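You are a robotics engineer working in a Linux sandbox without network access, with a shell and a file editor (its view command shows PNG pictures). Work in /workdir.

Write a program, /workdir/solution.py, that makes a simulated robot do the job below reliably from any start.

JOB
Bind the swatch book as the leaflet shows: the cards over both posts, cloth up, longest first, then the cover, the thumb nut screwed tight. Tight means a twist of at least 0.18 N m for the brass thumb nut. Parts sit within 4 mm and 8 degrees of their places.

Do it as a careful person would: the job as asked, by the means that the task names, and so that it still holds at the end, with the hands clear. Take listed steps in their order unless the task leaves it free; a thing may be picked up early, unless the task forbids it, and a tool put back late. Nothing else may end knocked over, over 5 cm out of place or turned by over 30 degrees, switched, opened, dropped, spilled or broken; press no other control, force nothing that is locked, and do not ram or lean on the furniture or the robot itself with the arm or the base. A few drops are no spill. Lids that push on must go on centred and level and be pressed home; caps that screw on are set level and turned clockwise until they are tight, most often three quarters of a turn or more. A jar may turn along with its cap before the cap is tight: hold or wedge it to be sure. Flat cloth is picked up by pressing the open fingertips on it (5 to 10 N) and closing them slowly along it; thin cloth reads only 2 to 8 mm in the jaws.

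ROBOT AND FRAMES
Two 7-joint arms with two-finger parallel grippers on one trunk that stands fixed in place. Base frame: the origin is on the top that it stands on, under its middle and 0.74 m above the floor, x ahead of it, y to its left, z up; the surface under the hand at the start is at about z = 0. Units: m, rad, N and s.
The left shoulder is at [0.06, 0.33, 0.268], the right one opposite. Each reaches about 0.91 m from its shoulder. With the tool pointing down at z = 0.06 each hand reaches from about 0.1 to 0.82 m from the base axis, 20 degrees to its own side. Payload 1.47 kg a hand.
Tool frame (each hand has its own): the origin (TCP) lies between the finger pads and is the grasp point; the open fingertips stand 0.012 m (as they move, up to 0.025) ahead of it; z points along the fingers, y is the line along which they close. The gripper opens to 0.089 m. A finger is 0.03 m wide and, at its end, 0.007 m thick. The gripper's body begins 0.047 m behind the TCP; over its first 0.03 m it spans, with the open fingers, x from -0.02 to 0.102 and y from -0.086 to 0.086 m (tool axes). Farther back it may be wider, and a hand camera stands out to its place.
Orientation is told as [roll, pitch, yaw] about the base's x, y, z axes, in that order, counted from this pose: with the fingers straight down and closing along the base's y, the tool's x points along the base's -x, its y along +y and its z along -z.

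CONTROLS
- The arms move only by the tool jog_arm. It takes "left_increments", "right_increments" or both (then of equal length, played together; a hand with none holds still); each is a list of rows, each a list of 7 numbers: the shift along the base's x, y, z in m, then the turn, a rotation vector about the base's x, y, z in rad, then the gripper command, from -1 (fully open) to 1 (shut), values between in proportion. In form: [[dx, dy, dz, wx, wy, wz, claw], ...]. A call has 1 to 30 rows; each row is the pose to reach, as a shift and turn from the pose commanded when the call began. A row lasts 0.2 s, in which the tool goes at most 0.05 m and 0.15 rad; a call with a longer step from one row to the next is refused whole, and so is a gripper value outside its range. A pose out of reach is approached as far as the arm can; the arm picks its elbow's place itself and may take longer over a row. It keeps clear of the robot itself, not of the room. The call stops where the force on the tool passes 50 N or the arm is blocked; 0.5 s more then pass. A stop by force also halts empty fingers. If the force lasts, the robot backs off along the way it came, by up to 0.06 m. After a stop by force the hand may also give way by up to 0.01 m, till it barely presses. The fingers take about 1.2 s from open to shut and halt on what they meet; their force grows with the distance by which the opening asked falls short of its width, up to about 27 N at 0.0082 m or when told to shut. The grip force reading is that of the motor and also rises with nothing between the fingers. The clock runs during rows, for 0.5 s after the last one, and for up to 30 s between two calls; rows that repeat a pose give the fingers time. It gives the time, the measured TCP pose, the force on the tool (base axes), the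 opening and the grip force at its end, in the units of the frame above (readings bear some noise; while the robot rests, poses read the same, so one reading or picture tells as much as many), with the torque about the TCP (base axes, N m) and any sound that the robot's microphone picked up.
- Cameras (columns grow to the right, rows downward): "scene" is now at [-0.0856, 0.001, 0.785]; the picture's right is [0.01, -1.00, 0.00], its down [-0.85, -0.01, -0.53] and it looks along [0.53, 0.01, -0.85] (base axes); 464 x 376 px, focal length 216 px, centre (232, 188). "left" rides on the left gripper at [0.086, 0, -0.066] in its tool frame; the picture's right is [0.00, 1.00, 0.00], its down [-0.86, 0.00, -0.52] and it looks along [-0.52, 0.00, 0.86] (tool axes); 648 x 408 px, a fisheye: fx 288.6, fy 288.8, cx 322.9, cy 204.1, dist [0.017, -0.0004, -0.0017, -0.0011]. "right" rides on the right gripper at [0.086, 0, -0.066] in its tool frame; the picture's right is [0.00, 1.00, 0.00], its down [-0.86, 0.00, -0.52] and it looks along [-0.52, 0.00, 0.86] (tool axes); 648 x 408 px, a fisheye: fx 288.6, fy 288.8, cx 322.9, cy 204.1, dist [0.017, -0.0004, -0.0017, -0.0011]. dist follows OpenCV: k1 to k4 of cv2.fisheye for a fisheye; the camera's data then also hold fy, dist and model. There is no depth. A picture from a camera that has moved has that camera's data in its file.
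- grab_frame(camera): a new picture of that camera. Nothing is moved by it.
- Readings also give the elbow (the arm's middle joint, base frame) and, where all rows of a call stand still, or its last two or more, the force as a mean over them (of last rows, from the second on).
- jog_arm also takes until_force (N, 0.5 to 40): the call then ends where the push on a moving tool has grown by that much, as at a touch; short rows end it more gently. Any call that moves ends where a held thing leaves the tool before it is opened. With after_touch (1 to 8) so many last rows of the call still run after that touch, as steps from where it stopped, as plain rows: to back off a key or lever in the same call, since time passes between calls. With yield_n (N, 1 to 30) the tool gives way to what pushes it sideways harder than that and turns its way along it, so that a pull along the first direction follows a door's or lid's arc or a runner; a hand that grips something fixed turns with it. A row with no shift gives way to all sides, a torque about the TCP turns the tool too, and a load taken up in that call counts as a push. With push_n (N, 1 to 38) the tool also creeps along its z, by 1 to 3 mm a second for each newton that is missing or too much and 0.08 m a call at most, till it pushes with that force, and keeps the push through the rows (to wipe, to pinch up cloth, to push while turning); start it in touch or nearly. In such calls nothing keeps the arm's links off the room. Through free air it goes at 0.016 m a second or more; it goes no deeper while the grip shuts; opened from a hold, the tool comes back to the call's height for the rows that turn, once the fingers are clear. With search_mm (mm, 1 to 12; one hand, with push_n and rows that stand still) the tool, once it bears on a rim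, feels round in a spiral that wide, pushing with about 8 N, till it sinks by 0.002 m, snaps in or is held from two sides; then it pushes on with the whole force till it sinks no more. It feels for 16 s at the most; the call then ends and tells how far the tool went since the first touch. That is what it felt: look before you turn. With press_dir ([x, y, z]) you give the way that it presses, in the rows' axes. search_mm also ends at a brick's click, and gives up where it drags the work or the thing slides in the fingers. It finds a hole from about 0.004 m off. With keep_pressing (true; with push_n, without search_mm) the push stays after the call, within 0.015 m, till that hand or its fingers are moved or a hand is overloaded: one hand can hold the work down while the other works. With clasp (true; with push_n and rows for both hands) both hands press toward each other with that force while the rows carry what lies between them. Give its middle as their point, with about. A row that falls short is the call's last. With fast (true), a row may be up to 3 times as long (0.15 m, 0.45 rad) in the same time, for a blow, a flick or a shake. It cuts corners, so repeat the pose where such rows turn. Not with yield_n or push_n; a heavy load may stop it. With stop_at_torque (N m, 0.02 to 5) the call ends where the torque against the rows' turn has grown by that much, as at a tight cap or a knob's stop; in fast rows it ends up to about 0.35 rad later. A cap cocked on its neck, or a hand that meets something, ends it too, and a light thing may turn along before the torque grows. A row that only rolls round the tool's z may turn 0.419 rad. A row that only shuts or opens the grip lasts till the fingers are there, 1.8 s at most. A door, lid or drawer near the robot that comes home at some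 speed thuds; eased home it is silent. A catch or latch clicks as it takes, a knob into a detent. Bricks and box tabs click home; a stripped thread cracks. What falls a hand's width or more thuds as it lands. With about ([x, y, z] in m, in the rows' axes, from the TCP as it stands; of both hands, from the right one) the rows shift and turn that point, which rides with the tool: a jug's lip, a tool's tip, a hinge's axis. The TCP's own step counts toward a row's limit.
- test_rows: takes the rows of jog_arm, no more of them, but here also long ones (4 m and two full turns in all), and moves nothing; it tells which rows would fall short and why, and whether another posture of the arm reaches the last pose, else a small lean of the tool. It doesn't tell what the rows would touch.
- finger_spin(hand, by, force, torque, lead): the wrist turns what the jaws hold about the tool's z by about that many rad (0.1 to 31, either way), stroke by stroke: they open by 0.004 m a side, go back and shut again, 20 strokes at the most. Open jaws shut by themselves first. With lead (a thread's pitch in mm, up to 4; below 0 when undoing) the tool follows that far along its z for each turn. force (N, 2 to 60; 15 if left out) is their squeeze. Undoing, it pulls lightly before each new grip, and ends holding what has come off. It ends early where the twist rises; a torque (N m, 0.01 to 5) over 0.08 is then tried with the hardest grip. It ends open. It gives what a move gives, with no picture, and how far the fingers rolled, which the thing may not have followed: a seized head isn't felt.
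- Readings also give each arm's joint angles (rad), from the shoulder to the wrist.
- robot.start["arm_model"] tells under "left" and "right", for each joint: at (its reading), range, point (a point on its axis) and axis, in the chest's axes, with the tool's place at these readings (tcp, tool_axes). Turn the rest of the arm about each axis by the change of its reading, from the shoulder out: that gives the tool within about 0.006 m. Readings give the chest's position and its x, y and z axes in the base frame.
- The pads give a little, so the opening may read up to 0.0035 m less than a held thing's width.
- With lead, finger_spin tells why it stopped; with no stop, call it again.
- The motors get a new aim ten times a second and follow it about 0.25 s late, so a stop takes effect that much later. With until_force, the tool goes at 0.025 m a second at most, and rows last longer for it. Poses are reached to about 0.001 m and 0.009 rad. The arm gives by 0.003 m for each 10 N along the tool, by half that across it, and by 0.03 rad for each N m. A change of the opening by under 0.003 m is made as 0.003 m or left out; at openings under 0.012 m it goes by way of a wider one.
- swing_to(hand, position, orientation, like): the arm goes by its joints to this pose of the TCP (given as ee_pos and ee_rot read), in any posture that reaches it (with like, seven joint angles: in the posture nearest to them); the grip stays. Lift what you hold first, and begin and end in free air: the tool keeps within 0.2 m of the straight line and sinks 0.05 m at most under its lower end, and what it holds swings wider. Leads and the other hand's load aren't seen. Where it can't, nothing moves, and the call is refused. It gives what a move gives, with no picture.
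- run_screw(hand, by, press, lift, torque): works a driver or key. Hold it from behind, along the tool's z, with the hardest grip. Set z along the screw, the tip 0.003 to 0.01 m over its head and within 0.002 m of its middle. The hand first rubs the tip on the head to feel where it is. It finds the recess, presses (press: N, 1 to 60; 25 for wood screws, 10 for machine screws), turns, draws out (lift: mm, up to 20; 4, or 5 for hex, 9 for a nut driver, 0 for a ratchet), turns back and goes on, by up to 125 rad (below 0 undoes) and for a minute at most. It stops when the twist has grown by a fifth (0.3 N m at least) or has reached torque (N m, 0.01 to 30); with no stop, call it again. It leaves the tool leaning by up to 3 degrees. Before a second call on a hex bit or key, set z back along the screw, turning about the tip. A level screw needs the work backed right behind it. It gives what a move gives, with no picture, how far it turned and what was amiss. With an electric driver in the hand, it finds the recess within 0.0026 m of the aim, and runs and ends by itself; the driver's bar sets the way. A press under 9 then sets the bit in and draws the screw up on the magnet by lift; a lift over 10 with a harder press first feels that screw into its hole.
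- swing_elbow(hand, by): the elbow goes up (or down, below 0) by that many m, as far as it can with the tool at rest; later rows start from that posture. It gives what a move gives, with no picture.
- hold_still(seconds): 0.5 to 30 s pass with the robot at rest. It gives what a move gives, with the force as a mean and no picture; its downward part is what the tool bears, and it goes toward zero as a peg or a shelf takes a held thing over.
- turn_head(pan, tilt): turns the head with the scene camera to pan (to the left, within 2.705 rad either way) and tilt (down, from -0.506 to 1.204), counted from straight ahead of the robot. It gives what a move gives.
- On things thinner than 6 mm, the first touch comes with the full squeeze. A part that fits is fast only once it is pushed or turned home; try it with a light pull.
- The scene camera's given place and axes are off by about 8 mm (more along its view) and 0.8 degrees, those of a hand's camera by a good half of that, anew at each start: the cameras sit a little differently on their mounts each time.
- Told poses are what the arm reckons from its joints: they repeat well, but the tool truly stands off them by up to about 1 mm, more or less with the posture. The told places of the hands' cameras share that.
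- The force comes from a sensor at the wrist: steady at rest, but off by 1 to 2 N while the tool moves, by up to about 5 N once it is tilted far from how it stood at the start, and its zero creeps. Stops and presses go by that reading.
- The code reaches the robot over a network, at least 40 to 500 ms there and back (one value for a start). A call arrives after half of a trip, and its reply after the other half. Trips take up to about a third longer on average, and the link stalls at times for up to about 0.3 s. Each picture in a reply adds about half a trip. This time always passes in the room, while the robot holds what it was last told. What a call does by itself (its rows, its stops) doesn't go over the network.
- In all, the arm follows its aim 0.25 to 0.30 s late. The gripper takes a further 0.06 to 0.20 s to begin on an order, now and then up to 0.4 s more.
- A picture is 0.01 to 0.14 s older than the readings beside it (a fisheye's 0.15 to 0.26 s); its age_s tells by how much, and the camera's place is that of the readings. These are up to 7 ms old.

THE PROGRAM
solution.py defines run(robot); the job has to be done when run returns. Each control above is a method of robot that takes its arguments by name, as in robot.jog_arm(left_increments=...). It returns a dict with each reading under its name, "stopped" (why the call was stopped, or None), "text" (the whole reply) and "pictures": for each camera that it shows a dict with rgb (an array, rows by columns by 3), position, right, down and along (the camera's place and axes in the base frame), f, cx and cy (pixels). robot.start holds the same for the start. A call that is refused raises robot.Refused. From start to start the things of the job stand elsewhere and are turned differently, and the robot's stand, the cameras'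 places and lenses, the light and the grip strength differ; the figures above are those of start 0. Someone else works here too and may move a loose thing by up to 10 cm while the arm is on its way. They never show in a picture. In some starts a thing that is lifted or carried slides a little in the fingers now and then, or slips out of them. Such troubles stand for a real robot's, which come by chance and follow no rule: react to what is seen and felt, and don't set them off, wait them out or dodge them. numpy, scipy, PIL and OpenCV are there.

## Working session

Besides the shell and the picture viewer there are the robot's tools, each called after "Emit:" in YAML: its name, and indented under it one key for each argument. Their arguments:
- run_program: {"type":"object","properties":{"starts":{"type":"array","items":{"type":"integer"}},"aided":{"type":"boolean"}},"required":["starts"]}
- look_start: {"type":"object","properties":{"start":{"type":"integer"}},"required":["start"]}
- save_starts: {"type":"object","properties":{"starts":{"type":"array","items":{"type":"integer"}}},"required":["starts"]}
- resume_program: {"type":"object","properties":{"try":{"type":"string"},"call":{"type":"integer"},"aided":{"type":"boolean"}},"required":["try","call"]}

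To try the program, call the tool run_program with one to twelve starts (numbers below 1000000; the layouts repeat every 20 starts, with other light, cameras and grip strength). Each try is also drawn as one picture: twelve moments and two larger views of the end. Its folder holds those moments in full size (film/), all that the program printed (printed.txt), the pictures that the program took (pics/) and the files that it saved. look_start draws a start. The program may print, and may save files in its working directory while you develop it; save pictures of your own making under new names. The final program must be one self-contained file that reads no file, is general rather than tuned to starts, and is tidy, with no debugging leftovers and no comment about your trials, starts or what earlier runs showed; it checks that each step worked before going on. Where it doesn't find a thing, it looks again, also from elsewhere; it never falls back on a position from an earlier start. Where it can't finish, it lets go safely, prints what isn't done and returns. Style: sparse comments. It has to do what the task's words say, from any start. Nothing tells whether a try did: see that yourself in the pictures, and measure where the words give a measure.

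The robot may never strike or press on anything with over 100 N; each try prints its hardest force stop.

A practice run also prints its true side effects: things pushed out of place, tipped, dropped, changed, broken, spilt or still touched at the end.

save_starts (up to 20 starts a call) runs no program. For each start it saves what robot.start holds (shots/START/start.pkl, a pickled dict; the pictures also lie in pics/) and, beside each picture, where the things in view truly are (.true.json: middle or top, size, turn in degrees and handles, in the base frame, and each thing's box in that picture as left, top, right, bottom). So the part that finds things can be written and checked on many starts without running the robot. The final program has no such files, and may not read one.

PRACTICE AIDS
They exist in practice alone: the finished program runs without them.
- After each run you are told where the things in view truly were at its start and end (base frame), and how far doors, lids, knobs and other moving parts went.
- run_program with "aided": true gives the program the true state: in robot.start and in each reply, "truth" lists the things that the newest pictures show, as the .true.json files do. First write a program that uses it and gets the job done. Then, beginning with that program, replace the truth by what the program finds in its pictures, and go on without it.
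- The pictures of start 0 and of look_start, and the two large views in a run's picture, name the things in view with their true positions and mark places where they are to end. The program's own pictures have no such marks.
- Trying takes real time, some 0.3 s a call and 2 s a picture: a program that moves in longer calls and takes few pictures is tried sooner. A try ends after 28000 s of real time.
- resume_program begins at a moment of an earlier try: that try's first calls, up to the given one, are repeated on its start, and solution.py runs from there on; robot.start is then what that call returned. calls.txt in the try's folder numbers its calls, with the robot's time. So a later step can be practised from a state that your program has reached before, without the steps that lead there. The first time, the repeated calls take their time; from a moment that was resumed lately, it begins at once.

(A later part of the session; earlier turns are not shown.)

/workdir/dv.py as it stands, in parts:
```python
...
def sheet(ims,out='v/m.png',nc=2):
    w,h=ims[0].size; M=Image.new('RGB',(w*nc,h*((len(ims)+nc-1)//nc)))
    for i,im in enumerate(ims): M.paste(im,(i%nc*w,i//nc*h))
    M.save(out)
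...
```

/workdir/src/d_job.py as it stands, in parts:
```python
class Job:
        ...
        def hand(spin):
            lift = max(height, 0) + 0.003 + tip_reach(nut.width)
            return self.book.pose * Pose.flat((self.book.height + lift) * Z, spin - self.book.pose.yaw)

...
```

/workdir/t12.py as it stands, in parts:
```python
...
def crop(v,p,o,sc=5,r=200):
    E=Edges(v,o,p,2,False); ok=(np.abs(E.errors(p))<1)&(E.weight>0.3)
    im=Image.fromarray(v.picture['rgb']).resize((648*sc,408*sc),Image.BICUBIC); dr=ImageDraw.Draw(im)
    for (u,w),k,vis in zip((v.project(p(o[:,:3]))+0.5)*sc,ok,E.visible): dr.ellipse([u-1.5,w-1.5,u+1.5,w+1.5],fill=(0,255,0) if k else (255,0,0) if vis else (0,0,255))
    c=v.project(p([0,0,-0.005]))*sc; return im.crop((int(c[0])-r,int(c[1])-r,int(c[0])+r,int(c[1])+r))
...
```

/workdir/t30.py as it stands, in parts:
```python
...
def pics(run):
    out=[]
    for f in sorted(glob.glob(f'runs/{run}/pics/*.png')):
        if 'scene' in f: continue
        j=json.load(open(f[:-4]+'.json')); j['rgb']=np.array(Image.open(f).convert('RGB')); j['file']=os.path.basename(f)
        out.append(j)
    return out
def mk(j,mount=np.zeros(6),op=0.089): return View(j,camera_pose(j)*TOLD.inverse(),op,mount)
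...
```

Emit:
run_program:
  starts: [60,61,94,99,50,62,63,68,69,71,114,119]

```text
start 60: the program ran to its end; ended at 683 s after 431 calls; force stops 0; side effects: none; picture: runs/028_start60/film.png
truly, at the start (base frame, m): green swatch card middle [0.332, 0.135, 0.038], turned -90.0 degrees; orange swatch card middle [0.433, -0.14, 0.038], turned -90.0 degrees; cream swatch card middle [0.439, 0.305, 0.038], turned -90.0 degrees; blue swatch card middle [0.315, 0.22, 0.038], turned -90.0 degrees; yellow swatch card middle [0.45, -0.055, 0.038], turned -90.0 degrees; purple swatch card middle [0.455, 0.22, 0.038], turned -90.0 degrees; teal swatch card middle [0.299, -0.055, 0.038], turned -90.0 degrees; red swatch card middle [0.293, 0.305, 0.038], turned -90.0 degrees; pink swatch card middle [0.472, 0.135, 0.038], turned -90.0 degrees; black book cover middle [0.282, -0.14, 0.04], turned -90.0 degrees; brass thumb nut middle [0.36, -0.225, 0.035], turned -90.0 degrees; swatch book back middle [0.38, 0.04, 0.061], turned -90.0 degrees; swatch work board middle [0.38, 0.04, 0.018], turned -90.0 degrees; swatch book leaflet middle [0.635, 0.05, 0.133], turned -89.0 degrees; teal t-shirt middle [0.528, 0.554, 0.036], its own corners (two of the hem, then the upper outer ends) [[0.519, 0.572, 0.025], [0.513, 0.551, 0.005], [0.588, 0.535, 0.005], [0.423, 0.53, 0.012]], the middle of its top edge [0.524, 0.492, 0.005], 19% lying open; sample basket middle [0.52, 0.55, 0.03], turned -90.0 degrees
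truly, at the end (base frame, m): green swatch card middle [0.38, 0.041, 0.039], turned -90.0 degrees; orange swatch card middle [0.385, 0.04, 0.043], turned -90.0 degrees; cream swatch card middle [0.391, 0.04, 0.047], turned -91.0 degrees; blue swatch card middle [0.397, 0.04, 0.051], turned -91.0 degrees; yellow swatch card middle [0.402, 0.041, 0.055], turned -90.0 degrees; purple swatch card middle [0.407, 0.041, 0.059], turned -90.0 degrees; teal swatch card middle [0.413, 0.041, 0.063], turned -90.0 degrees; red swatch card middle [0.418, 0.04, 0.067], turned -91.0 degrees; pink swatch card middle [0.424, 0.04, 0.071], turned -91.0 degrees; black book cover middle [0.429, 0.041, 0.077], turned -90.0 degrees; brass thumb nut middle [0.44, 0.04, 0.088], turned -138.0 degrees; teal t-shirt middle [0.528, 0.554, 0.036], its own corners (two of the hem, then the upper outer ends) [[0.519, 0.572, 0.025], [0.513, 0.551, 0.005], [0.588, 0.535, 0.005], [0.423, 0.53, 0.012]], the middle of its top edge [0.524, 0.492, 0.005], 19% lying open; sample basket middle [0.52, 0.55, 0.03], turned -90.0 degrees; checked neckerchief middle [0.542, -0.469, 0.021], its own corners [[0.514, -0.506, 0.001], [0.441, -0.42, 0.004], [0.515, -0.406, 0.025], [0.67, -0.557, 0.001]], 26% lying open; swatch book back middle [0.38, 0.04, 0.061], turned -90.0 degrees; swatch work board middle [0.38, 0.04, 0.018], turned -90.0 degrees
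the 150 mm card is on
the 139 mm card is on
the 131 mm card is on
the 118 mm card is on
the 106 mm card is on
the 95 mm card is on
the 84 mm card is on
the 73 mm card is on
the 66 mm card is on
the cover is on
the thumb nut is tightened with 0.33 N m
the thumb nut is on

start 61: the program ran to its end; ended at 868 s after 453 calls; force stops 0; side effects: none; picture: runs/028_start61/film.png
truly, at the start (base frame, m): green swatch card middle [0.332, 0.085, 0.038], turned -90.0 degrees; orange swatch card middle [0.433, -0.19, 0.038], turned -90.0 degrees; cream swatch card middle [0.439, 0.255, 0.038], turned -90.0 degrees; blue swatch card middle [0.315, 0.17, 0.038], turned -90.0 degrees; yellow swatch card middle [0.45, -0.105, 0.038], turned -90.0 degrees; purple swatch card middle [0.455, 0.17, 0.038], turned -90.0 degrees; teal swatch card middle [0.299, -0.105, 0.038], turned -90.0 degrees; red swatch card middle [0.293, 0.255, 0.038], turned -90.0 degrees; pink swatch card middle [0.472, 0.085, 0.038], turned -90.0 degrees; black book cover middle [0.282, -0.19, 0.04], turned -90.0 degrees; brass thumb nut middle [0.36, -0.275, 0.035], turned -90.0 degrees; swatch book back middle [0.38, -0.01, 0.061], turned -90.0 degrees; swatch work board middle [0.38, -0.01, 0.018], turned -90.0 degrees; swatch book leaflet middle [0.643, -0.017, 0.133], turned -92.0 degrees
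truly, at the end (base frame, m): green swatch card middle [0.381, -0.011, 0.039], turned -90.0 degrees; orange swatch card middle [0.386, -0.01, 0.043], turned -90.0 degrees; cream swatch card middle [0.392, -0.01, 0.047], turned -90.0 degrees; blue swatch card middle [0.397, -0.011, 0.051], turned -90.0 degrees; yellow swatch card middle [0.402, -0.01, 0.055], turned -90.0 degrees; purple swatch card middle [0.408, -0.01, 0.059], turned -90.0 degrees; teal swatch card middle [0.413, -0.01, 0.063], turned -90.0 degrees; red swatch card middle [0.419, -0.011, 0.067], turned -90.0 degrees; pink swatch card middle [0.425, -0.011, 0.071], turned -90.0 degrees; black book cover middle [0.43, -0.01, 0.077], turned -90.0 degrees; brass thumb nut middle [0.44, -0.01, 0.088], turned -122.0 degrees; teal t-shirt middle [0.528, 0.504, 0.036], its own corners (two of the hem, then the upper outer ends) [[0.519, 0.522, 0.025], [0.513, 0.501, 0.005], [0.588, 0.485, 0.005], [0.423, 0.48, 0.012]], the middle of its top edge [0.524, 0.442, 0.005], 19% lying open; sample basket middle [0.52, 0.5, 0.03], turned -90.0 degrees; checked neckerchief middle [0.542, -0.519, 0.021], its own corners [[0.514, -0.556, 0.001], [0.441, -0.47, 0.004], [0.515, -0.456, 0.025], [0.67, -0.607, 0.001]], 26% lying open; swatch book back middle [0.38, -0.01, 0.061], turned -90.0 degrees; swatch work board middle [0.38, -0.01, 0.018], turned -90.0 degrees
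the 151 mm card is on
the 140 mm card is on
the 132 mm card is on
the 118 mm card is on
the 107 mm card is on
the 96 mm card is on
the 85 mm card is on
the 74 mm card is on
the 66 mm card is on
the cover is on
the thumb nut is tightened with 0.28 N m
the thumb nut is on

start 94: the program ran to its end; ended at 819 s after 491 calls; force stops 0; side effects: none; picture: runs/028_start94/film.png
truly, at the start (base frame, m): green swatch card middle [0.282, 0.185, 0.038], turned -90.0 degrees; orange swatch card middle [0.384, -0.09, 0.038], turned -90.0 degrees; cream swatch card middle [0.389, 0.355, 0.038], turned -90.0 degrees; blue swatch card middle [0.265, 0.27, 0.038], turned -90.0 degrees; yellow swatch card middle [0.4, -0.005, 0.038], turned -90.0 degrees; purple swatch card middle [0.405, 0.27, 0.038], turned -90.0 degrees; teal swatch card middle [0.249, -0.005, 0.038], turned -90.0 degrees; red swatch card middle [0.243, 0.355, 0.038], turned -90.0 degrees; pink swatch card middle [0.422, 0.185, 0.038], turned -90.0 degrees; black book cover middle [0.232, -0.09, 0.04], turned -90.0 degrees; brass thumb nut middle [0.31, -0.175, 0.035], turned -90.0 degrees; teal t-shirt middle [0.477, 0.604, 0.036], its own corners (two of the hem, then the upper outer ends) [[0.469, 0.622, 0.025], [0.463, 0.602, 0.005], [0.538, 0.585, 0.005], [0.373, 0.58, 0.012]], the middle of its top edge [0.474, 0.542, 0.005], 19% lying open; sample basket middle [0.47, 0.6, 0.03], turned -90.0 degrees; swatch book leaflet middle [0.595, 0.065, 0.133], turned -91.0 degrees; swatch book back middle [0.33, 0.09, 0.061], turned -90.0 degrees; swatch work board middle [0.33, 0.09, 0.018], turned -90.0 degrees
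truly, at the end (base frame, m): green swatch card middle [0.329, 0.09, 0.039], turned -90.0 degrees; orange swatch card middle [0.335, 0.09, 0.043], turned -90.0 degrees; cream swatch card middle [0.341, 0.09, 0.047], turned -90.0 degrees; blue swatch card middle [0.346, 0.09, 0.051], turned -90.0 degrees; yellow swatch card middle [0.351, 0.089, 0.055], turned -90.0 degrees; purple swatch card middle [0.357, 0.09, 0.059], turned -90.0 degrees; teal swatch card middle [0.362, 0.09, 0.063], turned -90.0 degrees; red swatch card middle [0.367, 0.09, 0.067], turned -90.0 degrees; pink swatch card middle [0.373, 0.09, 0.071], turned -90.0 degrees; black book cover middle [0.38, 0.09, 0.077], turned -89.0 degrees; brass thumb nut middle [0.358, -0.029, 0.036], turned -119.0 degrees; teal t-shirt middle [0.477, 0.604, 0.036], its own corners (two of the hem, then the upper outer ends) [[0.469, 0.622, 0.025], [0.463, 0.602, 0.005], [0.538, 0.585, 0.005], [0.373, 0.58, 0.012]], the middle of its top edge [0.474, 0.542, 0.005], 19% lying open; sample basket middle [0.47, 0.6, 0.03], turned -90.0 degrees; checked neckerchief middle [0.492, -0.418, 0.021], its own corners [[0.464, -0.456, 0.001], [0.391, -0.369, 0.004], [0.465, -0.356, 0.025], [0.62, -0.507, 0.001]], 26% lying open; swatch book back middle [0.329, 0.09, 0.061], turned -90.0 degrees; swatch work board middle [0.33, 0.09, 0.018], turned -90.0 degrees
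the 150 mm card is on
the 139 mm card is on
the 131 mm card is on
the 117 mm card is on
the 106 mm card is on
the 95 mm card is on
the 84 mm card is on
the 73 mm card is on
the 66 mm card is on
the cover is on
Stopped: the thumb nut would not go on. Not done: the thumb nut.

start 99: the program ran to its end; ended at 716 s after 436 calls; force stops 0; side effects: none; picture: runs/028_start99/film.png
truly, at the start (base frame, m): green swatch card middle [0.282, 0.135, 0.038], turned -90.0 degrees; orange swatch card middle [0.383, -0.14, 0.038], turned -90.0 degrees; cream swatch card middle [0.389, 0.305, 0.038], turned -90.0 degrees; blue swatch card middle [0.265, 0.22, 0.038], turned -90.0 degrees; yellow swatch card middle [0.4, -0.055, 0.038], turned -90.0 degrees; purple swatch card middle [0.405, 0.22, 0.038], turned -90.0 degrees; teal swatch card middle [0.249, -0.055, 0.038], turned -90.0 degrees; red swatch card middle [0.243, 0.305, 0.038], turned -90.0 degrees; pink swatch card middle [0.422, 0.135, 0.038], turned -90.0 degrees; black book cover middle [0.232, -0.14, 0.04], turned -90.0 degrees; brass thumb nut middle [0.31, -0.225, 0.035], turned -90.0 degrees; swatch book back middle [0.33, 0.04, 0.061], turned -90.0 degrees; swatch work board middle [0.33, 0.04, 0.018], turned -90.0 degrees; swatch book leaflet middle [0.589, 0.073, 0.133], turned -90.0 degrees
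truly, at the end (base frame, m): green swatch card middle [0.329, 0.041, 0.039], turned -90.0 degrees; orange swatch card middle [0.335, 0.04, 0.043], turned -90.0 degrees; cream swatch card middle [0.34, 0.04, 0.047], turned -91.0 degrees; blue swatch card middle [0.346, 0.04, 0.051], turned -91.0 degrees; yellow swatch card middle [0.352, 0.04, 0.055], turned -91.0 degrees; purple swatch card middle [0.357, 0.04, 0.059], turned -91.0 degrees; teal swatch card middle [0.362, 0.04, 0.063], turned -91.0 degrees; red swatch card middle [0.368, 0.04, 0.067], turned -91.0 degrees; pink swatch card middle [0.374, 0.04, 0.071], turned -91.0 degrees; black book cover middle [0.379, 0.04, 0.077], turned -91.0 degrees; brass thumb nut middle [0.39, 0.04, 0.088], turned -124.0 degrees; teal t-shirt middle [0.478, 0.554, 0.036], its own corners (two of the hem, then the upper outer ends) [[0.469, 0.572, 0.025], [0.463, 0.551, 0.005], [0.538, 0.535, 0.005], [0.373, 0.53, 0.012]], the middle of its top edge [0.474, 0.492, 0.005], 19% lying open; sample basket middle [0.47, 0.55, 0.03], turned -90.0 degrees; checked neckerchief middle [0.492, -0.469, 0.021], its own corners [[0.464, -0.506, 0.001], [0.391, -0.42, 0.004], [0.465, -0.406, 0.025], [0.62, -0.557, 0.001]], 26% lying open; swatch book back middle [0.33, 0.04, 0.061], turned -90.0 degrees; swatch work board middle [0.33, 0.04, 0.018], turned -90.0 degrees
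the 151 mm card is on
the 140 mm card is on
the 131 mm card is on
the 118 mm card is on
the 106 mm card is on
the 96 mm card is on
the 85 mm card is on
the 74 mm card is on
the 66 mm card is on
the cover is on
the thumb nut is tightened with 0.26 N m
the thumb nut is on

start 50: the program ran to its end; ended at 716 s after 422 calls; force stops 0; side effects: none; picture: runs/028_start50/film.png
truly, at the start (base frame, m): green swatch card middle [0.332, 0.035, 0.038], turned -90.0 degrees; orange swatch card middle [0.434, -0.24, 0.038], turned -90.0 degrees; cream swatch card middle [0.439, 0.205, 0.038], turned -90.0 degrees; blue swatch card middle [0.315, 0.12, 0.038], turned -90.0 degrees; yellow swatch card middle [0.45, -0.155, 0.038], turned -90.0 degrees; purple swatch card middle [0.455, 0.12, 0.038], turned -90.0 degrees; teal swatch card middle [0.299, -0.155, 0.038], turned -90.0 degrees; red swatch card middle [0.293, 0.205, 0.038], turned -90.0 degrees; pink swatch card middle [0.472, 0.035, 0.038], turned -90.0 degrees; black book cover middle [0.282, -0.24, 0.04], turned -90.0 degrees; brass thumb nut middle [0.36, -0.325, 0.035], turned -90.0 degrees; swatch book back middle [0.38, -0.06, 0.061], turned -90.0 degrees; swatch work board middle [0.38, -0.06, 0.018], turned -90.0 degrees; swatch book leaflet middle [0.63, -0.062, 0.133], turned -91.0 degrees; checked neckerchief middle [0.542, -0.568, 0.021], its own corners [[0.514, -0.606, 0.001], [0.441, -0.519, 0.004], [0.515, -0.506, 0.025], [0.671, -0.657, 0.001]], 26% lying open
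truly, at the end (base frame, m): green swatch card middle [0.38, -0.059, 0.039], turned -91.0 degrees; orange swatch card middle [0.386, -0.059, 0.043], turned -90.0 degrees; cream swatch card middle [0.391, -0.059, 0.047], turned -90.0 degrees; blue swatch card middle [0.397, -0.06, 0.051], turned -91.0 degrees; yellow swatch card middle [0.402, -0.06, 0.055], turned -91.0 degrees; purple swatch card middle [0.407, -0.06, 0.059], turned -91.0 degrees; teal swatch card middle [0.413, -0.059, 0.063], turned -91.0 degrees; red swatch card middle [0.418, -0.059, 0.067], turned -90.0 degrees; pink swatch card middle [0.424, -0.06, 0.071], turned -90.0 degrees; black book cover middle [0.429, -0.059, 0.077], turned -89.0 degrees; brass thumb nut middle [0.44, -0.06, 0.088], turned -141.0 degrees; teal t-shirt middle [0.527, 0.454, 0.036], its own corners (two of the hem, then the upper outer ends) [[0.519, 0.472, 0.025], [0.513, 0.452, 0.005], [0.588, 0.435, 0.005], [0.423, 0.43, 0.012]], the middle of its top edge [0.524, 0.392, 0.005], 19% lying open; sample basket middle [0.52, 0.45, 0.03], turned -90.0 degrees; checked neckerchief middle [0.542, -0.568, 0.021], its own corners [[0.514, -0.606, 0.001], [0.441, -0.519, 0.004], [0.515, -0.506, 0.025], [0.671, -0.657, 0.001]], 26% lying open; swatch book back middle [0.38, -0.06, 0.061], turned -90.0 degrees; swatch work board middle [0.38, -0.06, 0.018], turned -90.0 degrees
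the 151 mm card is on
the 140 mm card is on
the 131 mm card is on
the 118 mm card is on
the 107 mm card is on
the 96 mm card is on
the 85 mm card is on
the 74 mm card is on
the 66 mm card is on
the cover is on
the thumb nut is tightened with 0.28 N m
the thumb nut is on

start 62: the program ran to its end; ended at 176 s after 59 calls; force stops 0; side effects: none; picture: runs/028_start62/film.png
truly, at the start (base frame, m): green swatch card middle [0.332, 0.085, 0.038], turned -90.0 degrees; orange swatch card middle [0.434, -0.19, 0.038], turned -90.0 degrees; cream swatch card middle [0.439, 0.255, 0.038], turned -90.0 degrees; blue swatch card middle [0.315, 0.17, 0.038], turned -90.0 degrees; yellow swatch card middle [0.45, -0.105, 0.038], turned -90.0 degrees; purple swatch card middle [0.455, 0.17, 0.038], turned -90.0 degrees; teal swatch card middle [0.299, -0.105, 0.038], turned -90.0 degrees; red swatch card middle [0.293, 0.255, 0.038], turned -90.0 degrees; pink swatch card middle [0.472, 0.085, 0.038], turned -90.0 degrees; black book cover middle [0.282, -0.19, 0.04], turned -90.0 degrees; brass thumb nut middle [0.36, -0.275, 0.035], turned -90.0 degrees; swatch book back middle [0.38, -0.01, 0.061], turned -90.0 degrees; swatch work board middle [0.38, -0.01, 0.018], turned -90.0 degrees; swatch book leaflet middle [0.636, 0.007, 0.133], turned -91.0 degrees; checked neckerchief middle [0.542, -0.518, 0.021], its own corners [[0.514, -0.556, 0.001], [0.441, -0.469, 0.004], [0.515, -0.456, 0.025], [0.67, -0.607, 0.001]], 26% lying open
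truly, at the end (base frame, m): green swatch card middle [0.332, 0.085, 0.038], turned -90.0 degrees; orange swatch card middle [0.434, -0.19, 0.038], turned -90.0 degrees; cream swatch card middle [0.439, 0.255, 0.038], turned -90.0 degrees; blue swatch card middle [0.315, 0.17, 0.038], turned -90.0 degrees; yellow swatch card middle [0.45, -0.105, 0.038], turned -90.0 degrees; purple swatch card middle [0.455, 0.17, 0.038], turned -90.0 degrees; teal swatch card middle [0.299, -0.105, 0.038], turned -90.0 degrees; red swatch card middle [0.293, 0.255, 0.038], turned -90.0 degrees; pink swatch card middle [0.472, 0.085, 0.038], turned -90.0 degrees; black book cover middle [0.282, -0.19, 0.04], turned -90.0 degrees; brass thumb nut middle [0.36, -0.275, 0.035], turned -90.0 degrees; teal t-shirt middle [0.527, 0.504, 0.036], its own corners (two of the hem, then the upper outer ends) [[0.519, 0.522, 0.025], [0.513, 0.502, 0.005], [0.588, 0.485, 0.005], [0.423, 0.48, 0.012]], the middle of its top edge [0.524, 0.442, 0.005], 19% lying open; sample basket middle [0.52, 0.5, 0.03], turned -90.0 degrees; checked neckerchief middle [0.542, -0.518, 0.021], its own corners [[0.514, -0.556, 0.001], [0.441, -0.469, 0.004], [0.515, -0.456, 0.025], [0.67, -0.607, 0.001]], 26% lying open; swatch book back middle [0.38, -0.01, 0.061], turned -90.0 degrees; swatch work board middle [0.38, -0.01, 0.018], turned -90.0 degrees
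Stopped: only 10 cards, 1 cover and 1 nut were found. Not done: the whole job.

start 63: the program ran to its end; ended at 700 s after 445 calls; force stops 0; side effects: none; picture: runs/028_start63/film.png
truly, at the start (base frame, m): green swatch card middle [0.332, 0.085, 0.038], turned -90.0 degrees; orange swatch card middle [0.434, -0.19, 0.038], turned -90.0 degrees; cream swatch card middle [0.439, 0.255, 0.038], turned -90.0 degrees; blue swatch card middle [0.315, 0.17, 0.038], turned -90.0 degrees; yellow swatch card middle [0.45, -0.105, 0.038], turned -90.0 degrees; purple swatch card middle [0.455, 0.17, 0.038], turned -90.0 degrees; teal swatch card middle [0.299, -0.105, 0.038], turned -90.0 degrees; red swatch card middle [0.293, 0.255, 0.038], turned -90.0 degrees; pink swatch card middle [0.472, 0.085, 0.038], turned -90.0 degrees; black book cover middle [0.282, -0.19, 0.04], turned -90.0 degrees; brass thumb nut middle [0.36, -0.275, 0.035], turned -90.0 degrees; swatch book back middle [0.38, -0.01, 0.061], turned -90.0 degrees; swatch work board middle [0.38, -0.01, 0.018], turned -90.0 degrees; swatch book leaflet middle [0.639, -0.035, 0.133], turned -93.0 degrees
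truly, at the end (base frame, m): green swatch card middle [0.381, -0.01, 0.039], turned -90.0 degrees; orange swatch card middle [0.386, -0.01, 0.043], turned -90.0 degrees; cream swatch card middle [0.391, -0.01, 0.047], turned -90.0 degrees; blue swatch card middle [0.397, -0.01, 0.051], turned -90.0 degrees; yellow swatch card middle [0.402, -0.01, 0.055], turned -90.0 degrees; purple swatch card middle [0.408, -0.01, 0.059], turned -90.0 degrees; teal swatch card middle [0.413, -0.01, 0.063], turned -90.0 degrees; red swatch card middle [0.419, -0.01, 0.067], turned -91.0 degrees; pink swatch card middle [0.425, -0.01, 0.071], turned -90.0 degrees; black book cover middle [0.43, -0.01, 0.077], turned -91.0 degrees; brass thumb nut middle [0.44, -0.01, 0.088], turned -162.0 degrees; teal t-shirt middle [0.527, 0.504, 0.036], its own corners (two of the hem, then the upper outer ends) [[0.519, 0.522, 0.025], [0.513, 0.502, 0.005], [0.588, 0.485, 0.005], [0.423, 0.48, 0.012]], the middle of its top edge [0.524, 0.442, 0.005], 19% lying open; sample basket middle [0.52, 0.5, 0.03], turned -90.0 degrees; checked neckerchief middle [0.542, -0.518, 0.021], its own corners [[0.514, -0.556, 0.001], [0.441, -0.469, 0.004], [0.515, -0.456, 0.025], [0.67, -0.607, 0.001]], 26% lying open; swatch book back middle [0.38, -0.01, 0.061], turned -90.0 degrees; swatch work board middle [0.38, -0.01, 0.018], turned -90.0 degrees
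the 151 mm card is on
the 139 mm card is on
the 132 mm card is on
the 117 mm card is on
the 107 mm card is on
the 96 mm card is on
the 85 mm card is on
the 74 mm card is on
the 66 mm card is on
the cover is on
the thumb nut is tightened with 0.27 N m
the thumb nut is on

start 68: the program ran to its end; ended at 657 s after 419 calls; force stops 0; side effects: none; picture: runs/028_start68/film.png
truly, at the start (base frame, m): green swatch card middle [0.332, 0.135, 0.038], turned -90.0 degrees; orange swatch card middle [0.434, -0.14, 0.038], turned -90.0 degrees; cream swatch card middle [0.439, 0.305, 0.038], turned -90.0 degrees; blue swatch card middle [0.315, 0.22, 0.038], turned -90.0 degrees; yellow swatch card middle [0.45, -0.055, 0.038], turned -90.0 degrees; purple swatch card middle [0.455, 0.22, 0.038], turned -90.0 degrees; teal swatch card middle [0.299, -0.055, 0.038], turned -90.0 degrees; red swatch card middle [0.293, 0.305, 0.038], turned -90.0 degrees; pink swatch card middle [0.472, 0.135, 0.038], turned -90.0 degrees; black book cover middle [0.282, -0.14, 0.04], turned -90.0 degrees; brass thumb nut middle [0.36, -0.225, 0.035], turned -90.0 degrees; swatch book back middle [0.38, 0.04, 0.061], turned -90.0 degrees; swatch work board middle [0.38, 0.04, 0.018], turned -90.0 degrees; swatch book leaflet middle [0.637, 0.15, 0.133], turned -93.0 degrees
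truly, at the end (base frame, m): green swatch card middle [0.381, 0.04, 0.039], turned -91.0 degrees; orange swatch card middle [0.386, 0.04, 0.043], turned -91.0 degrees; cream swatch card middle [0.392, 0.04, 0.047], turned -91.0 degrees; blue swatch card middle [0.397, 0.04, 0.051], turned -91.0 degrees; yellow swatch card middle [0.402, 0.04, 0.055], turned -91.0 degrees; purple swatch card middle [0.408, 0.04, 0.059], turned -91.0 degrees; teal swatch card middle [0.414, 0.04, 0.063], turned -91.0 degrees; red swatch card middle [0.418, 0.04, 0.067], turned -91.0 degrees; pink swatch card middle [0.424, 0.04, 0.071], turned -91.0 degrees; black book cover middle [0.431, 0.04, 0.077], turned -91.0 degrees; brass thumb nut middle [0.44, 0.04, 0.088], turned -130.0 degrees; teal t-shirt middle [0.527, 0.554, 0.036], its own corners (two of the hem, then the upper outer ends) [[0.519, 0.572, 0.025], [0.513, 0.552, 0.005], [0.588, 0.535, 0.005], [0.423, 0.53, 0.012]], the middle of its top edge [0.524, 0.492, 0.005], 19% lying open; sample basket middle [0.52, 0.55, 0.03], turned -90.0 degrees; checked neckerchief middle [0.542, -0.468, 0.021], its own corners [[0.514, -0.506, 0.001], [0.441, -0.419, 0.004], [0.515, -0.406, 0.025], [0.67, -0.557, 0.001]], 26% lying open; swatch book leaflet middle [0.637, 0.15, 0.133], turned -93.0 degrees; swatch book back middle [0.38, 0.04, 0.061], turned -90.0 degrees
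the 151 mm card is on
the 138 mm card is on
the 132 mm card is on
the 118 mm card is on
the 106 mm card is on
the 95 mm card is on
the 84 mm card is on
the 74 mm card is on
the 66 mm card is on
the cover is on
the thumb nut is tightened with 0.27 N m
the thumb nut is on

start 69: the program ran to its end; ended at 766 s after 441 calls; force stops 0; side effects: none; picture: runs/028_start69/film.png
truly, at the start (base frame, m): green swatch card middle [0.332, 0.085, 0.038], turned -90.0 degrees; orange swatch card middle [0.434, -0.19, 0.038], turned -90.0 degrees; cream swatch card middle [0.439, 0.255, 0.038], turned -90.0 degrees; blue swatch card middle [0.315, 0.17, 0.038], turned -90.0 degrees; yellow swatch card middle [0.45, -0.105, 0.038], turned -90.0 degrees; purple swatch card middle [0.455, 0.17, 0.038], turned -90.0 degrees; teal swatch card middle [0.299, -0.105, 0.038], turned -90.0 degrees; red swatch card middle [0.293, 0.255, 0.038], turned -90.0 degrees; pink swatch card middle [0.472, 0.085, 0.038], turned -90.0 degrees; black book cover middle [0.282, -0.19, 0.04], turned -90.0 degrees; brass thumb nut middle [0.36, -0.275, 0.035], turned -90.0 degrees; swatch book back middle [0.38, -0.01, 0.061], turned -90.0 degrees; swatch work board middle [0.38, -0.01, 0.018], turned -90.0 degrees; swatch book leaflet middle [0.641, -0.009, 0.133], turned -89.0 degrees; checked neckerchief middle [0.542, -0.518, 0.021], its own corners [[0.514, -0.556, 0.001], [0.441, -0.469, 0.004], [0.515, -0.456, 0.025], [0.67, -0.607, 0.001]], 26% lying open
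truly, at the end (base frame, m): green swatch card middle [0.38, -0.01, 0.039], turned -91.0 degrees; orange swatch card middle [0.385, -0.01, 0.043], turned -91.0 degrees; cream swatch card middle [0.391, -0.01, 0.047], turned -91.0 degrees; blue swatch card middle [0.397, -0.01, 0.051], turned -90.0 degrees; yellow swatch card middle [0.402, -0.01, 0.055], turned -90.0 degrees; purple swatch card middle [0.407, -0.01, 0.059], turned -90.0 degrees; teal swatch card middle [0.413, -0.01, 0.063], turned -90.0 degrees; red swatch card middle [0.418, -0.01, 0.067], turned -91.0 degrees; pink swatch card middle [0.424, -0.011, 0.071], turned -91.0 degrees; black book cover middle [0.429, -0.011, 0.077], turned -91.0 degrees; brass thumb nut middle [0.44, -0.01, 0.088], turned -124.0 degrees; teal t-shirt middle [0.527, 0.504, 0.036], its own corners (two of the hem, then the upper outer ends) [[0.519, 0.522, 0.025], [0.513, 0.502, 0.005], [0.588, 0.485, 0.005], [0.423, 0.48, 0.012]], the middle of its top edge [0.524, 0.442, 0.005], 19% lying open; sample basket middle [0.52, 0.5, 0.03], turned -90.0 degrees; checked neckerchief middle [0.542, -0.518, 0.021], its own corners [[0.514, -0.556, 0.001], [0.441, -0.469, 0.004], [0.515, -0.456, 0.025], [0.67, -0.607, 0.001]], 26% lying open; swatch book back middle [0.38, -0.01, 0.061], turned -90.0 degrees; swatch work board middle [0.38, -0.01, 0.018], turned -90.0 degrees
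the 151 mm card is on
the 140 mm card is on
the 130 mm card is on
the 117 mm card is on
the 107 mm card is on
the 95 mm card is on
the 85 mm card is on
the 73 mm card is on
the 66 mm card is on
the cover is on
the thumb nut is tightened with 0.25 N m
the thumb nut is on

start 71: the program ran to its end; ended at 752 s after 440 calls; force stops 0; side effects: none; picture: runs/028_start71/film.png
truly, at the start (base frame, m): green swatch card middle [0.332, 0.085, 0.038], turned -90.0 degrees; orange swatch card middle [0.434, -0.19, 0.038], turned -90.0 degrees; cream swatch card middle [0.439, 0.255, 0.038], turned -90.0 degrees; blue swatch card middle [0.315, 0.17, 0.038], turned -90.0 degrees; yellow swatch card middle [0.45, -0.105, 0.038], turned -90.0 degrees; purple swatch card middle [0.455, 0.17, 0.038], turned -90.0 degrees; teal swatch card middle [0.299, -0.105, 0.038], turned -90.0 degrees; red swatch card middle [0.293, 0.255, 0.038], turned -90.0 degrees; pink swatch card middle [0.472, 0.085, 0.038], turned -90.0 degrees; black book cover middle [0.282, -0.19, 0.04], turned -90.0 degrees; brass thumb nut middle [0.36, -0.275, 0.035], turned -90.0 degrees; swatch book back middle [0.38, -0.01, 0.061], turned -90.0 degrees; swatch work board middle [0.38, -0.01, 0.018], turned -90.0 degrees; swatch book leaflet middle [0.643, -0.092, 0.133], turned -90.0 degrees; teal t-shirt middle [0.527, 0.504, 0.036], its own corners (two of the hem, then the upper outer ends) [[0.519, 0.522, 0.025], [0.513, 0.502, 0.005], [0.588, 0.485, 0.005], [0.423, 0.48, 0.012]], the middle of its top edge [0.524, 0.442, 0.005], 19% lying open; sample basket middle [0.52, 0.5, 0.03], turned -90.0 degrees
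truly, at the end (base frame, m): green swatch card middle [0.38, -0.009, 0.039], turned -90.0 degrees; orange swatch card middle [0.385, -0.01, 0.043], turned -90.0 degrees; cream swatch card middle [0.39, -0.01, 0.047], turned -90.0 degrees; blue swatch card middle [0.396, -0.011, 0.051], turned -89.0 degrees; yellow swatch card middle [0.402, -0.01, 0.055], turned -90.0 degrees; purple swatch card middle [0.407, -0.01, 0.059], turned -91.0 degrees; teal swatch card middle [0.413, -0.01, 0.063], turned -91.0 degrees; red swatch card middle [0.418, -0.01, 0.067], turned -91.0 degrees; pink swatch card middle [0.423, -0.01, 0.071], turned -91.0 degrees; black book cover middle [0.429, -0.01, 0.077], turned -91.0 degrees; brass thumb nut middle [0.44, -0.01, 0.088], turned -128.0 degrees; teal t-shirt middle [0.527, 0.504, 0.036], its own corners (two of the hem, then the upper outer ends) [[0.519, 0.522, 0.025], [0.513, 0.502, 0.005], [0.588, 0.485, 0.005], [0.423, 0.48, 0.012]], the middle of its top edge [0.524, 0.442, 0.005], 19% lying open; sample basket middle [0.52, 0.5, 0.03], turned -90.0 degrees; checked neckerchief middle [0.542, -0.518, 0.021], its own corners [[0.514, -0.556, 0.001], [0.441, -0.469, 0.004], [0.515, -0.456, 0.025], [0.67, -0.607, 0.001]], 26% lying open; swatch book back middle [0.38, -0.01, 0.061], turned -90.0 degrees; swatch book leaflet middle [0.643, -0.092, 0.133], turned -90.0 degrees
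the 151 mm card is on
the 140 mm card is on
the 131 mm card is on
the 118 mm card is on
the 107 mm card is on
the 95 mm card is on
the 85 mm card is on
the 74 mm card is on
the 66 mm card is on
the cover is on
the thumb nut is tightened with 0.26 N m
the thumb nut is on

start 114: the program ran to its end; ended at 723 s after 425 calls; force stops 0; side effects: none; picture: runs/028_start114/film.png
truly, at the start (base frame, m): green swatch card middle [0.282, 0.185, 0.038], turned -90.0 degrees; orange swatch card middle [0.383, -0.09, 0.038], turned -90.0 degrees; cream swatch card middle [0.389, 0.355, 0.038], turned -90.0 degrees; blue swatch card middle [0.265, 0.27, 0.038], turned -90.0 degrees; yellow swatch card middle [0.4, -0.005, 0.038], turned -90.0 degrees; purple swatch card middle [0.405, 0.27, 0.038], turned -90.0 degrees; teal swatch card middle [0.249, -0.005, 0.038], turned -90.0 degrees; red swatch card middle [0.243, 0.355, 0.038], turned -90.0 degrees; pink swatch card middle [0.422, 0.185, 0.038], turned -90.0 degrees; black book cover middle [0.232, -0.09, 0.04], turned -90.0 degrees; brass thumb nut middle [0.31, -0.175, 0.035], turned -90.0 degrees; swatch book leaflet middle [0.595, 0.065, 0.133], turned -91.0 degrees; swatch book back middle [0.33, 0.09, 0.061], turned -90.0 degrees; swatch work board middle [0.33, 0.09, 0.018], turned -90.0 degrees
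truly, at the end (base frame, m): green swatch card middle [0.33, 0.09, 0.039], turned -90.0 degrees; orange swatch card middle [0.335, 0.09, 0.043], turned -90.0 degrees; cream swatch card middle [0.341, 0.09, 0.047], turned -90.0 degrees; blue swatch card middle [0.346, 0.09, 0.051], turned -90.0 degrees; yellow swatch card middle [0.351, 0.09, 0.055], turned -90.0 degrees; purple swatch card middle [0.357, 0.089, 0.059], turned -90.0 degrees; teal swatch card middle [0.362, 0.089, 0.063], turned -90.0 degrees; red swatch card middle [0.367, 0.089, 0.067], turned -90.0 degrees; pink swatch card middle [0.373, 0.089, 0.071], turned -90.0 degrees; black book cover middle [0.379, 0.09, 0.077], turned -92.0 degrees; brass thumb nut middle [0.39, 0.09, 0.088], turned -132.0 degrees; teal t-shirt middle [0.478, 0.604, 0.036], its own corners (two of the hem, then the upper outer ends) [[0.469, 0.622, 0.025], [0.463, 0.601, 0.005], [0.538, 0.585, 0.005], [0.373, 0.58, 0.012]], the middle of its top edge [0.474, 0.542, 0.005], 19% lying open; sample basket middle [0.47, 0.6, 0.03], turned -90.0 degrees; checked neckerchief middle [0.492, -0.419, 0.021], its own corners [[0.464, -0.456, 0.001], [0.391, -0.37, 0.004], [0.465, -0.356, 0.025], [0.62, -0.507, 0.001]], 26% lying open; swatch book back middle [0.33, 0.09, 0.061], turned -90.0 degrees; swatch work board middle [0.33, 0.09, 0.018], turned -90.0 degrees
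the 150 mm card is on
the 139 mm card is on
the 130 mm card is on
the 117 mm card is on
the 106 mm card is on
the 95 mm card is on
the 85 mm card is on
the 73 mm card is on
the 66 mm card is on
the cover is on
the thumb nut is tightened with 0.29 N m
the thumb nut is on

start 119: the program ran to its end; ended at 696 s after 418 calls; force stops 0; side effects: none; picture: runs/028_start119/film.png
truly, at the start (base frame, m): green swatch card middle [0.282, 0.135, 0.038], turned -90.0 degrees; orange swatch card middle [0.384, -0.14, 0.038], turned -90.0 degrees; cream swatch card middle [0.389, 0.305, 0.038], turned -90.0 degrees; blue swatch card middle [0.265, 0.22, 0.038], turned -90.0 degrees; yellow swatch card middle [0.4, -0.055, 0.038], turned -90.0 degrees; purple swatch card middle [0.405, 0.22, 0.038], turned -90.0 degrees; teal swatch card middle [0.249, -0.055, 0.038], turned -90.0 degrees; red swatch card middle [0.243, 0.305, 0.038], turned -90.0 degrees; pink swatch card middle [0.422, 0.135, 0.038], turned -90.0 degrees; black book cover middle [0.232, -0.14, 0.04], turned -90.0 degrees; brass thumb nut middle [0.31, -0.225, 0.035], turned -90.0 degrees; swatch book back middle [0.33, 0.04, 0.061], turned -90.0 degrees; swatch book leaflet middle [0.589, 0.073, 0.133], turned -90.0 degrees; swatch work board middle [0.33, 0.04, 0.018], turned -90.0 degrees; teal t-shirt middle [0.477, 0.554, 0.036], its own corners (two of the hem, then the upper outer ends) [[0.469, 0.572, 0.025], [0.463, 0.552, 0.005], [0.538, 0.535, 0.005], [0.373, 0.53, 0.012]], the middle of its top edge [0.474, 0.492, 0.005], 19% lying open; sample basket middle [0.47, 0.55, 0.03], turned -90.0 degrees
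truly, at the end (base frame, m): green swatch card middle [0.33, 0.041, 0.039], turned -91.0 degrees; orange swatch card middle [0.335, 0.04, 0.043], turned -91.0 degrees; cream swatch card middle [0.341, 0.04, 0.047], turned -90.0 degrees; blue swatch card middle [0.346, 0.04, 0.051], turned -90.0 degrees; yellow swatch card middle [0.351, 0.04, 0.055], turned -90.0 degrees; purple swatch card middle [0.357, 0.04, 0.059], turned -90.0 degrees; teal swatch card middle [0.362, 0.04, 0.063], turned -90.0 degrees; red swatch card middle [0.367, 0.04, 0.067], turned -90.0 degrees; pink swatch card middle [0.373, 0.04, 0.071], turned -90.0 degrees; black book cover middle [0.379, 0.041, 0.077], turned -90.0 degrees; brass thumb nut middle [0.389, 0.04, 0.088], turned -134.0 degrees; teal t-shirt middle [0.477, 0.554, 0.036], its own corners (two of the hem, then the upper outer ends) [[0.469, 0.572, 0.025], [0.463, 0.552, 0.005], [0.538, 0.535, 0.005], [0.373, 0.53, 0.012]], the middle of its top edge [0.474, 0.492, 0.005], 19% lying open; sample basket middle [0.47, 0.55, 0.03], turned -90.0 degrees; checked neckerchief middle [0.492, -0.468, 0.021], its own corners [[0.464, -0.506, 0.001], [0.391, -0.419, 0.004], [0.465, -0.406, 0.025], [0.62, -0.557, 0.001]], 26% lying open; swatch book back middle [0.329, 0.04, 0.061], turned -90.0 degrees; swatch work board middle [0.33, 0.04, 0.018], turned -90.0 degrees
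the 151 mm card is on
the 139 mm card is on
the 131 mm card is on
the 117 mm card is on
the 106 mm card is on
the 95 mm card is on
the 85 mm card is on
the 73 mm card is on
the 66 mm card is on
the cover is on
the thumb nut is tightened with 0.29 N m
the thumb nut is on
```

```bash
cd /workdir && awk '$1>=318' runs/028_start94/calls.txt | awk '{printf "%s:%s:%s ", $1,$2,substr($4,1,4)}'; echo; cat > t33.py <<'P'
from t30 import *
P=pics('028_start94'); print(len(P)); 
sel=[j for j in P if int(j['file'][:3])>=int(sys.argv[1])][:int(sys.argv[2])]
ims=[]
for j in sel:
    im=Image.fromarray(j['rgb']).crop((74,0,574,408)); ImageDraw.Draw(im).text((5,5),j['file']+' '+str((mk(j).hand.p*1000).round()),fill=(255,255,0)); ims.append(im.resize((400,326)))
sheet(ims,nc=4)
P
ls runs/028_start94/pics | grep png | tail -62 | tr '\n' ' '; python3 t33.py 352 16
```

```text
318:457.6:jog_ 319:457.7:grab 320:460.0:jog_ 321:460.1:grab 322:461.0:jog_ 323:461.8:jog_ 324:462.6:jog_ 325:463.4:jog_ 326:464.2:jog_ 327:466.2:jog_ 328:466.3:grab 329:467.8:jog_ 330:468.8:jog_ 331:470.1:jog_ 332:470.2:grab 333:471.7:jog_ 334:471.7:grab 335:474.3:jog_ 336:474.4:grab 337:475.9:jog_ 338:476.0:grab 339:477.1:jog_ 340:478.9:jog_ 341:480.7:jog_ 342:480.7:grab 343:482.8:jog_ 344:482.9:grab 345:484.8:jog_ 346:486.6:jog_ 347:488.2:jog_ 348:488.3:grab 349:489.7:jog_ 350:489.8:grab 351:491.4:jog_ 352:491.5:grab 353:493.0:jog_ 354:493.0:grab 355:494.5:jog_ 356:494.6:grab 357:496.5:jog_ 358:496.6:grab 359:499.5:jog_ 360:499.6:grab 361:503.8:jog_ 362:506.6:jog_ 363:506.7:grab 364:511.2:jog_ 365:513.8:jog_ 366:513.8:grab 367:516.0:jog_ 368:516.0:grab 369:518.5:jog_ 370:518.6:grab 371:521.1:jog_ 372:521.1:grab 373:524.1:jog_ 374:524.1:grab 375:527.3:jog_ 376:527.4:grab 377:529.7:jog_ 378:529.8:grab 379:533.8:jog_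 380:533.8:grab 381:535.3:jog_ 382:538.5:jog_ 383:538.6:grab 384:542.9:jog_ 385:547.5:jog_ 386:547.6:grab 387:552.6:jog_ 388:557.2:jog_ 389:557.3:grab 390:559.8:jog_ 391:559.9:grab 392:562.9:jog_ 393:562.9:grab 394:567.3:jog_ 395:571.9:jog_ 396:571.9:grab 397:577.1:jog_ 398:581.7:jog_ 399:581.8:grab 400:584.4:jog_ 401:584.5:grab 402:587.4:jog_ 403:587.5:grab 404:591.8:jog_ 405:596.4:jog_ 406:596.5:grab 407:601.7:jog_ 408:606.3:jog_ 409:606.3:grab 410:608.8:jog_ 411:608.9:grab 412:611.9:jog_ 413:611.9:grab 414:616.4:jog_ 415:621.0:jog_ 416:621.1:grab 417:626.2:jog_ 418:630.8:jog_ 419:630.9:grab 420:633.5:jog_ 421:633.6:grab 422:636.5:jog_ 423:636.6:grab 424:641.0:jog_ 425:645.6:jog_ 426:645.7:grab 427:650.9:jog_ 428:655.5:jog_ 429:655.6:grab 430:660.0:jog_ 431:664.5:jog_ 432:664.6:grab 433:669.9:jog_ 434:674.5:jog_ 435:674.6:grab 436:678.9:jog_ 437:683.5:jog_ 438:683.6:grab 439:689.0:jog_ 440:693.5:jog_ 441:693.6:grab 442:696.2:jog_ 443:696.3:grab 444:699.2:jog_ 445:699.2:grab 446:703.6:jog_ 447:708.2:jog_ 448:708.3:grab 449:713.6:jog_ 450:718.2:jog_ 451:718.3:grab 452:720.9:jog_ 453:721.0:grab 454:724.3:jog_ 455:724.4:grab 456:728.7:jog_ 457:733.3:jog_ 458:733.4:grab 459:738.6:jog_ 460:743.2:jog_ 461:743.3:grab 462:746.0:jog_ 463:746.1:grab 464:749.2:jog_ 465:749.3:grab 466:753.6:jog_ 467:758.2:jog_ 468:758.3:grab 469:763.6:jog_ 470:768.2:jog_ 471:768.2:grab 472:770.8:jog_ 473:770.9:grab 474:775.3:jog_ 475:779.9:jog_ 476:779.9:grab 477:785.1:jog_ 478:789.7:jog_ 479:789.7:grab 480:794.1:jog_ 481:798.7:jog_ 482:798.8:grab 483:804.2:jog_ 484:808.8:jog_ 485:808.9:grab 486:811.5:jog_ 487:811.5:grab 488:814.4:jog_ 489:814.5:grab 490:815.8:jog_ 491:818.6:jog_ 
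371_right.png 373_right.png 377_right.png 379_right.png 383_right.png 385_right.png 387_right.png 389_right.png 391_right.png 393_right.png 396_right.png 399_left.png 402_right.png 404_right.png 406_right.png 408_right.png 410_right.png 413_right.png 415_right.png 417_right.png 420_right.png 423_right.png 427_right.png 429_right.png 431_right.png 434_right.png 437_right.png 439_right.png 442_right.png 445_right.png 448_right.png 450_right.png 452_right.png 456_right.png 459_right.png 461_right.png 463_right.png 466_right.png 470_right.png 473_right.png 476_right.png 479_right.png 483_right.png 485_right.png 487_right.png 490_right.png 493_right.png 495_right.png 497_right.png 501_right.png 504_right.png 506_right.png 508_right.png 511_right.png 514_right.png 516_right.png 520_right.png 523_right.png 526_right.png 529_right.png 531_right.png 533_right.png 173
```

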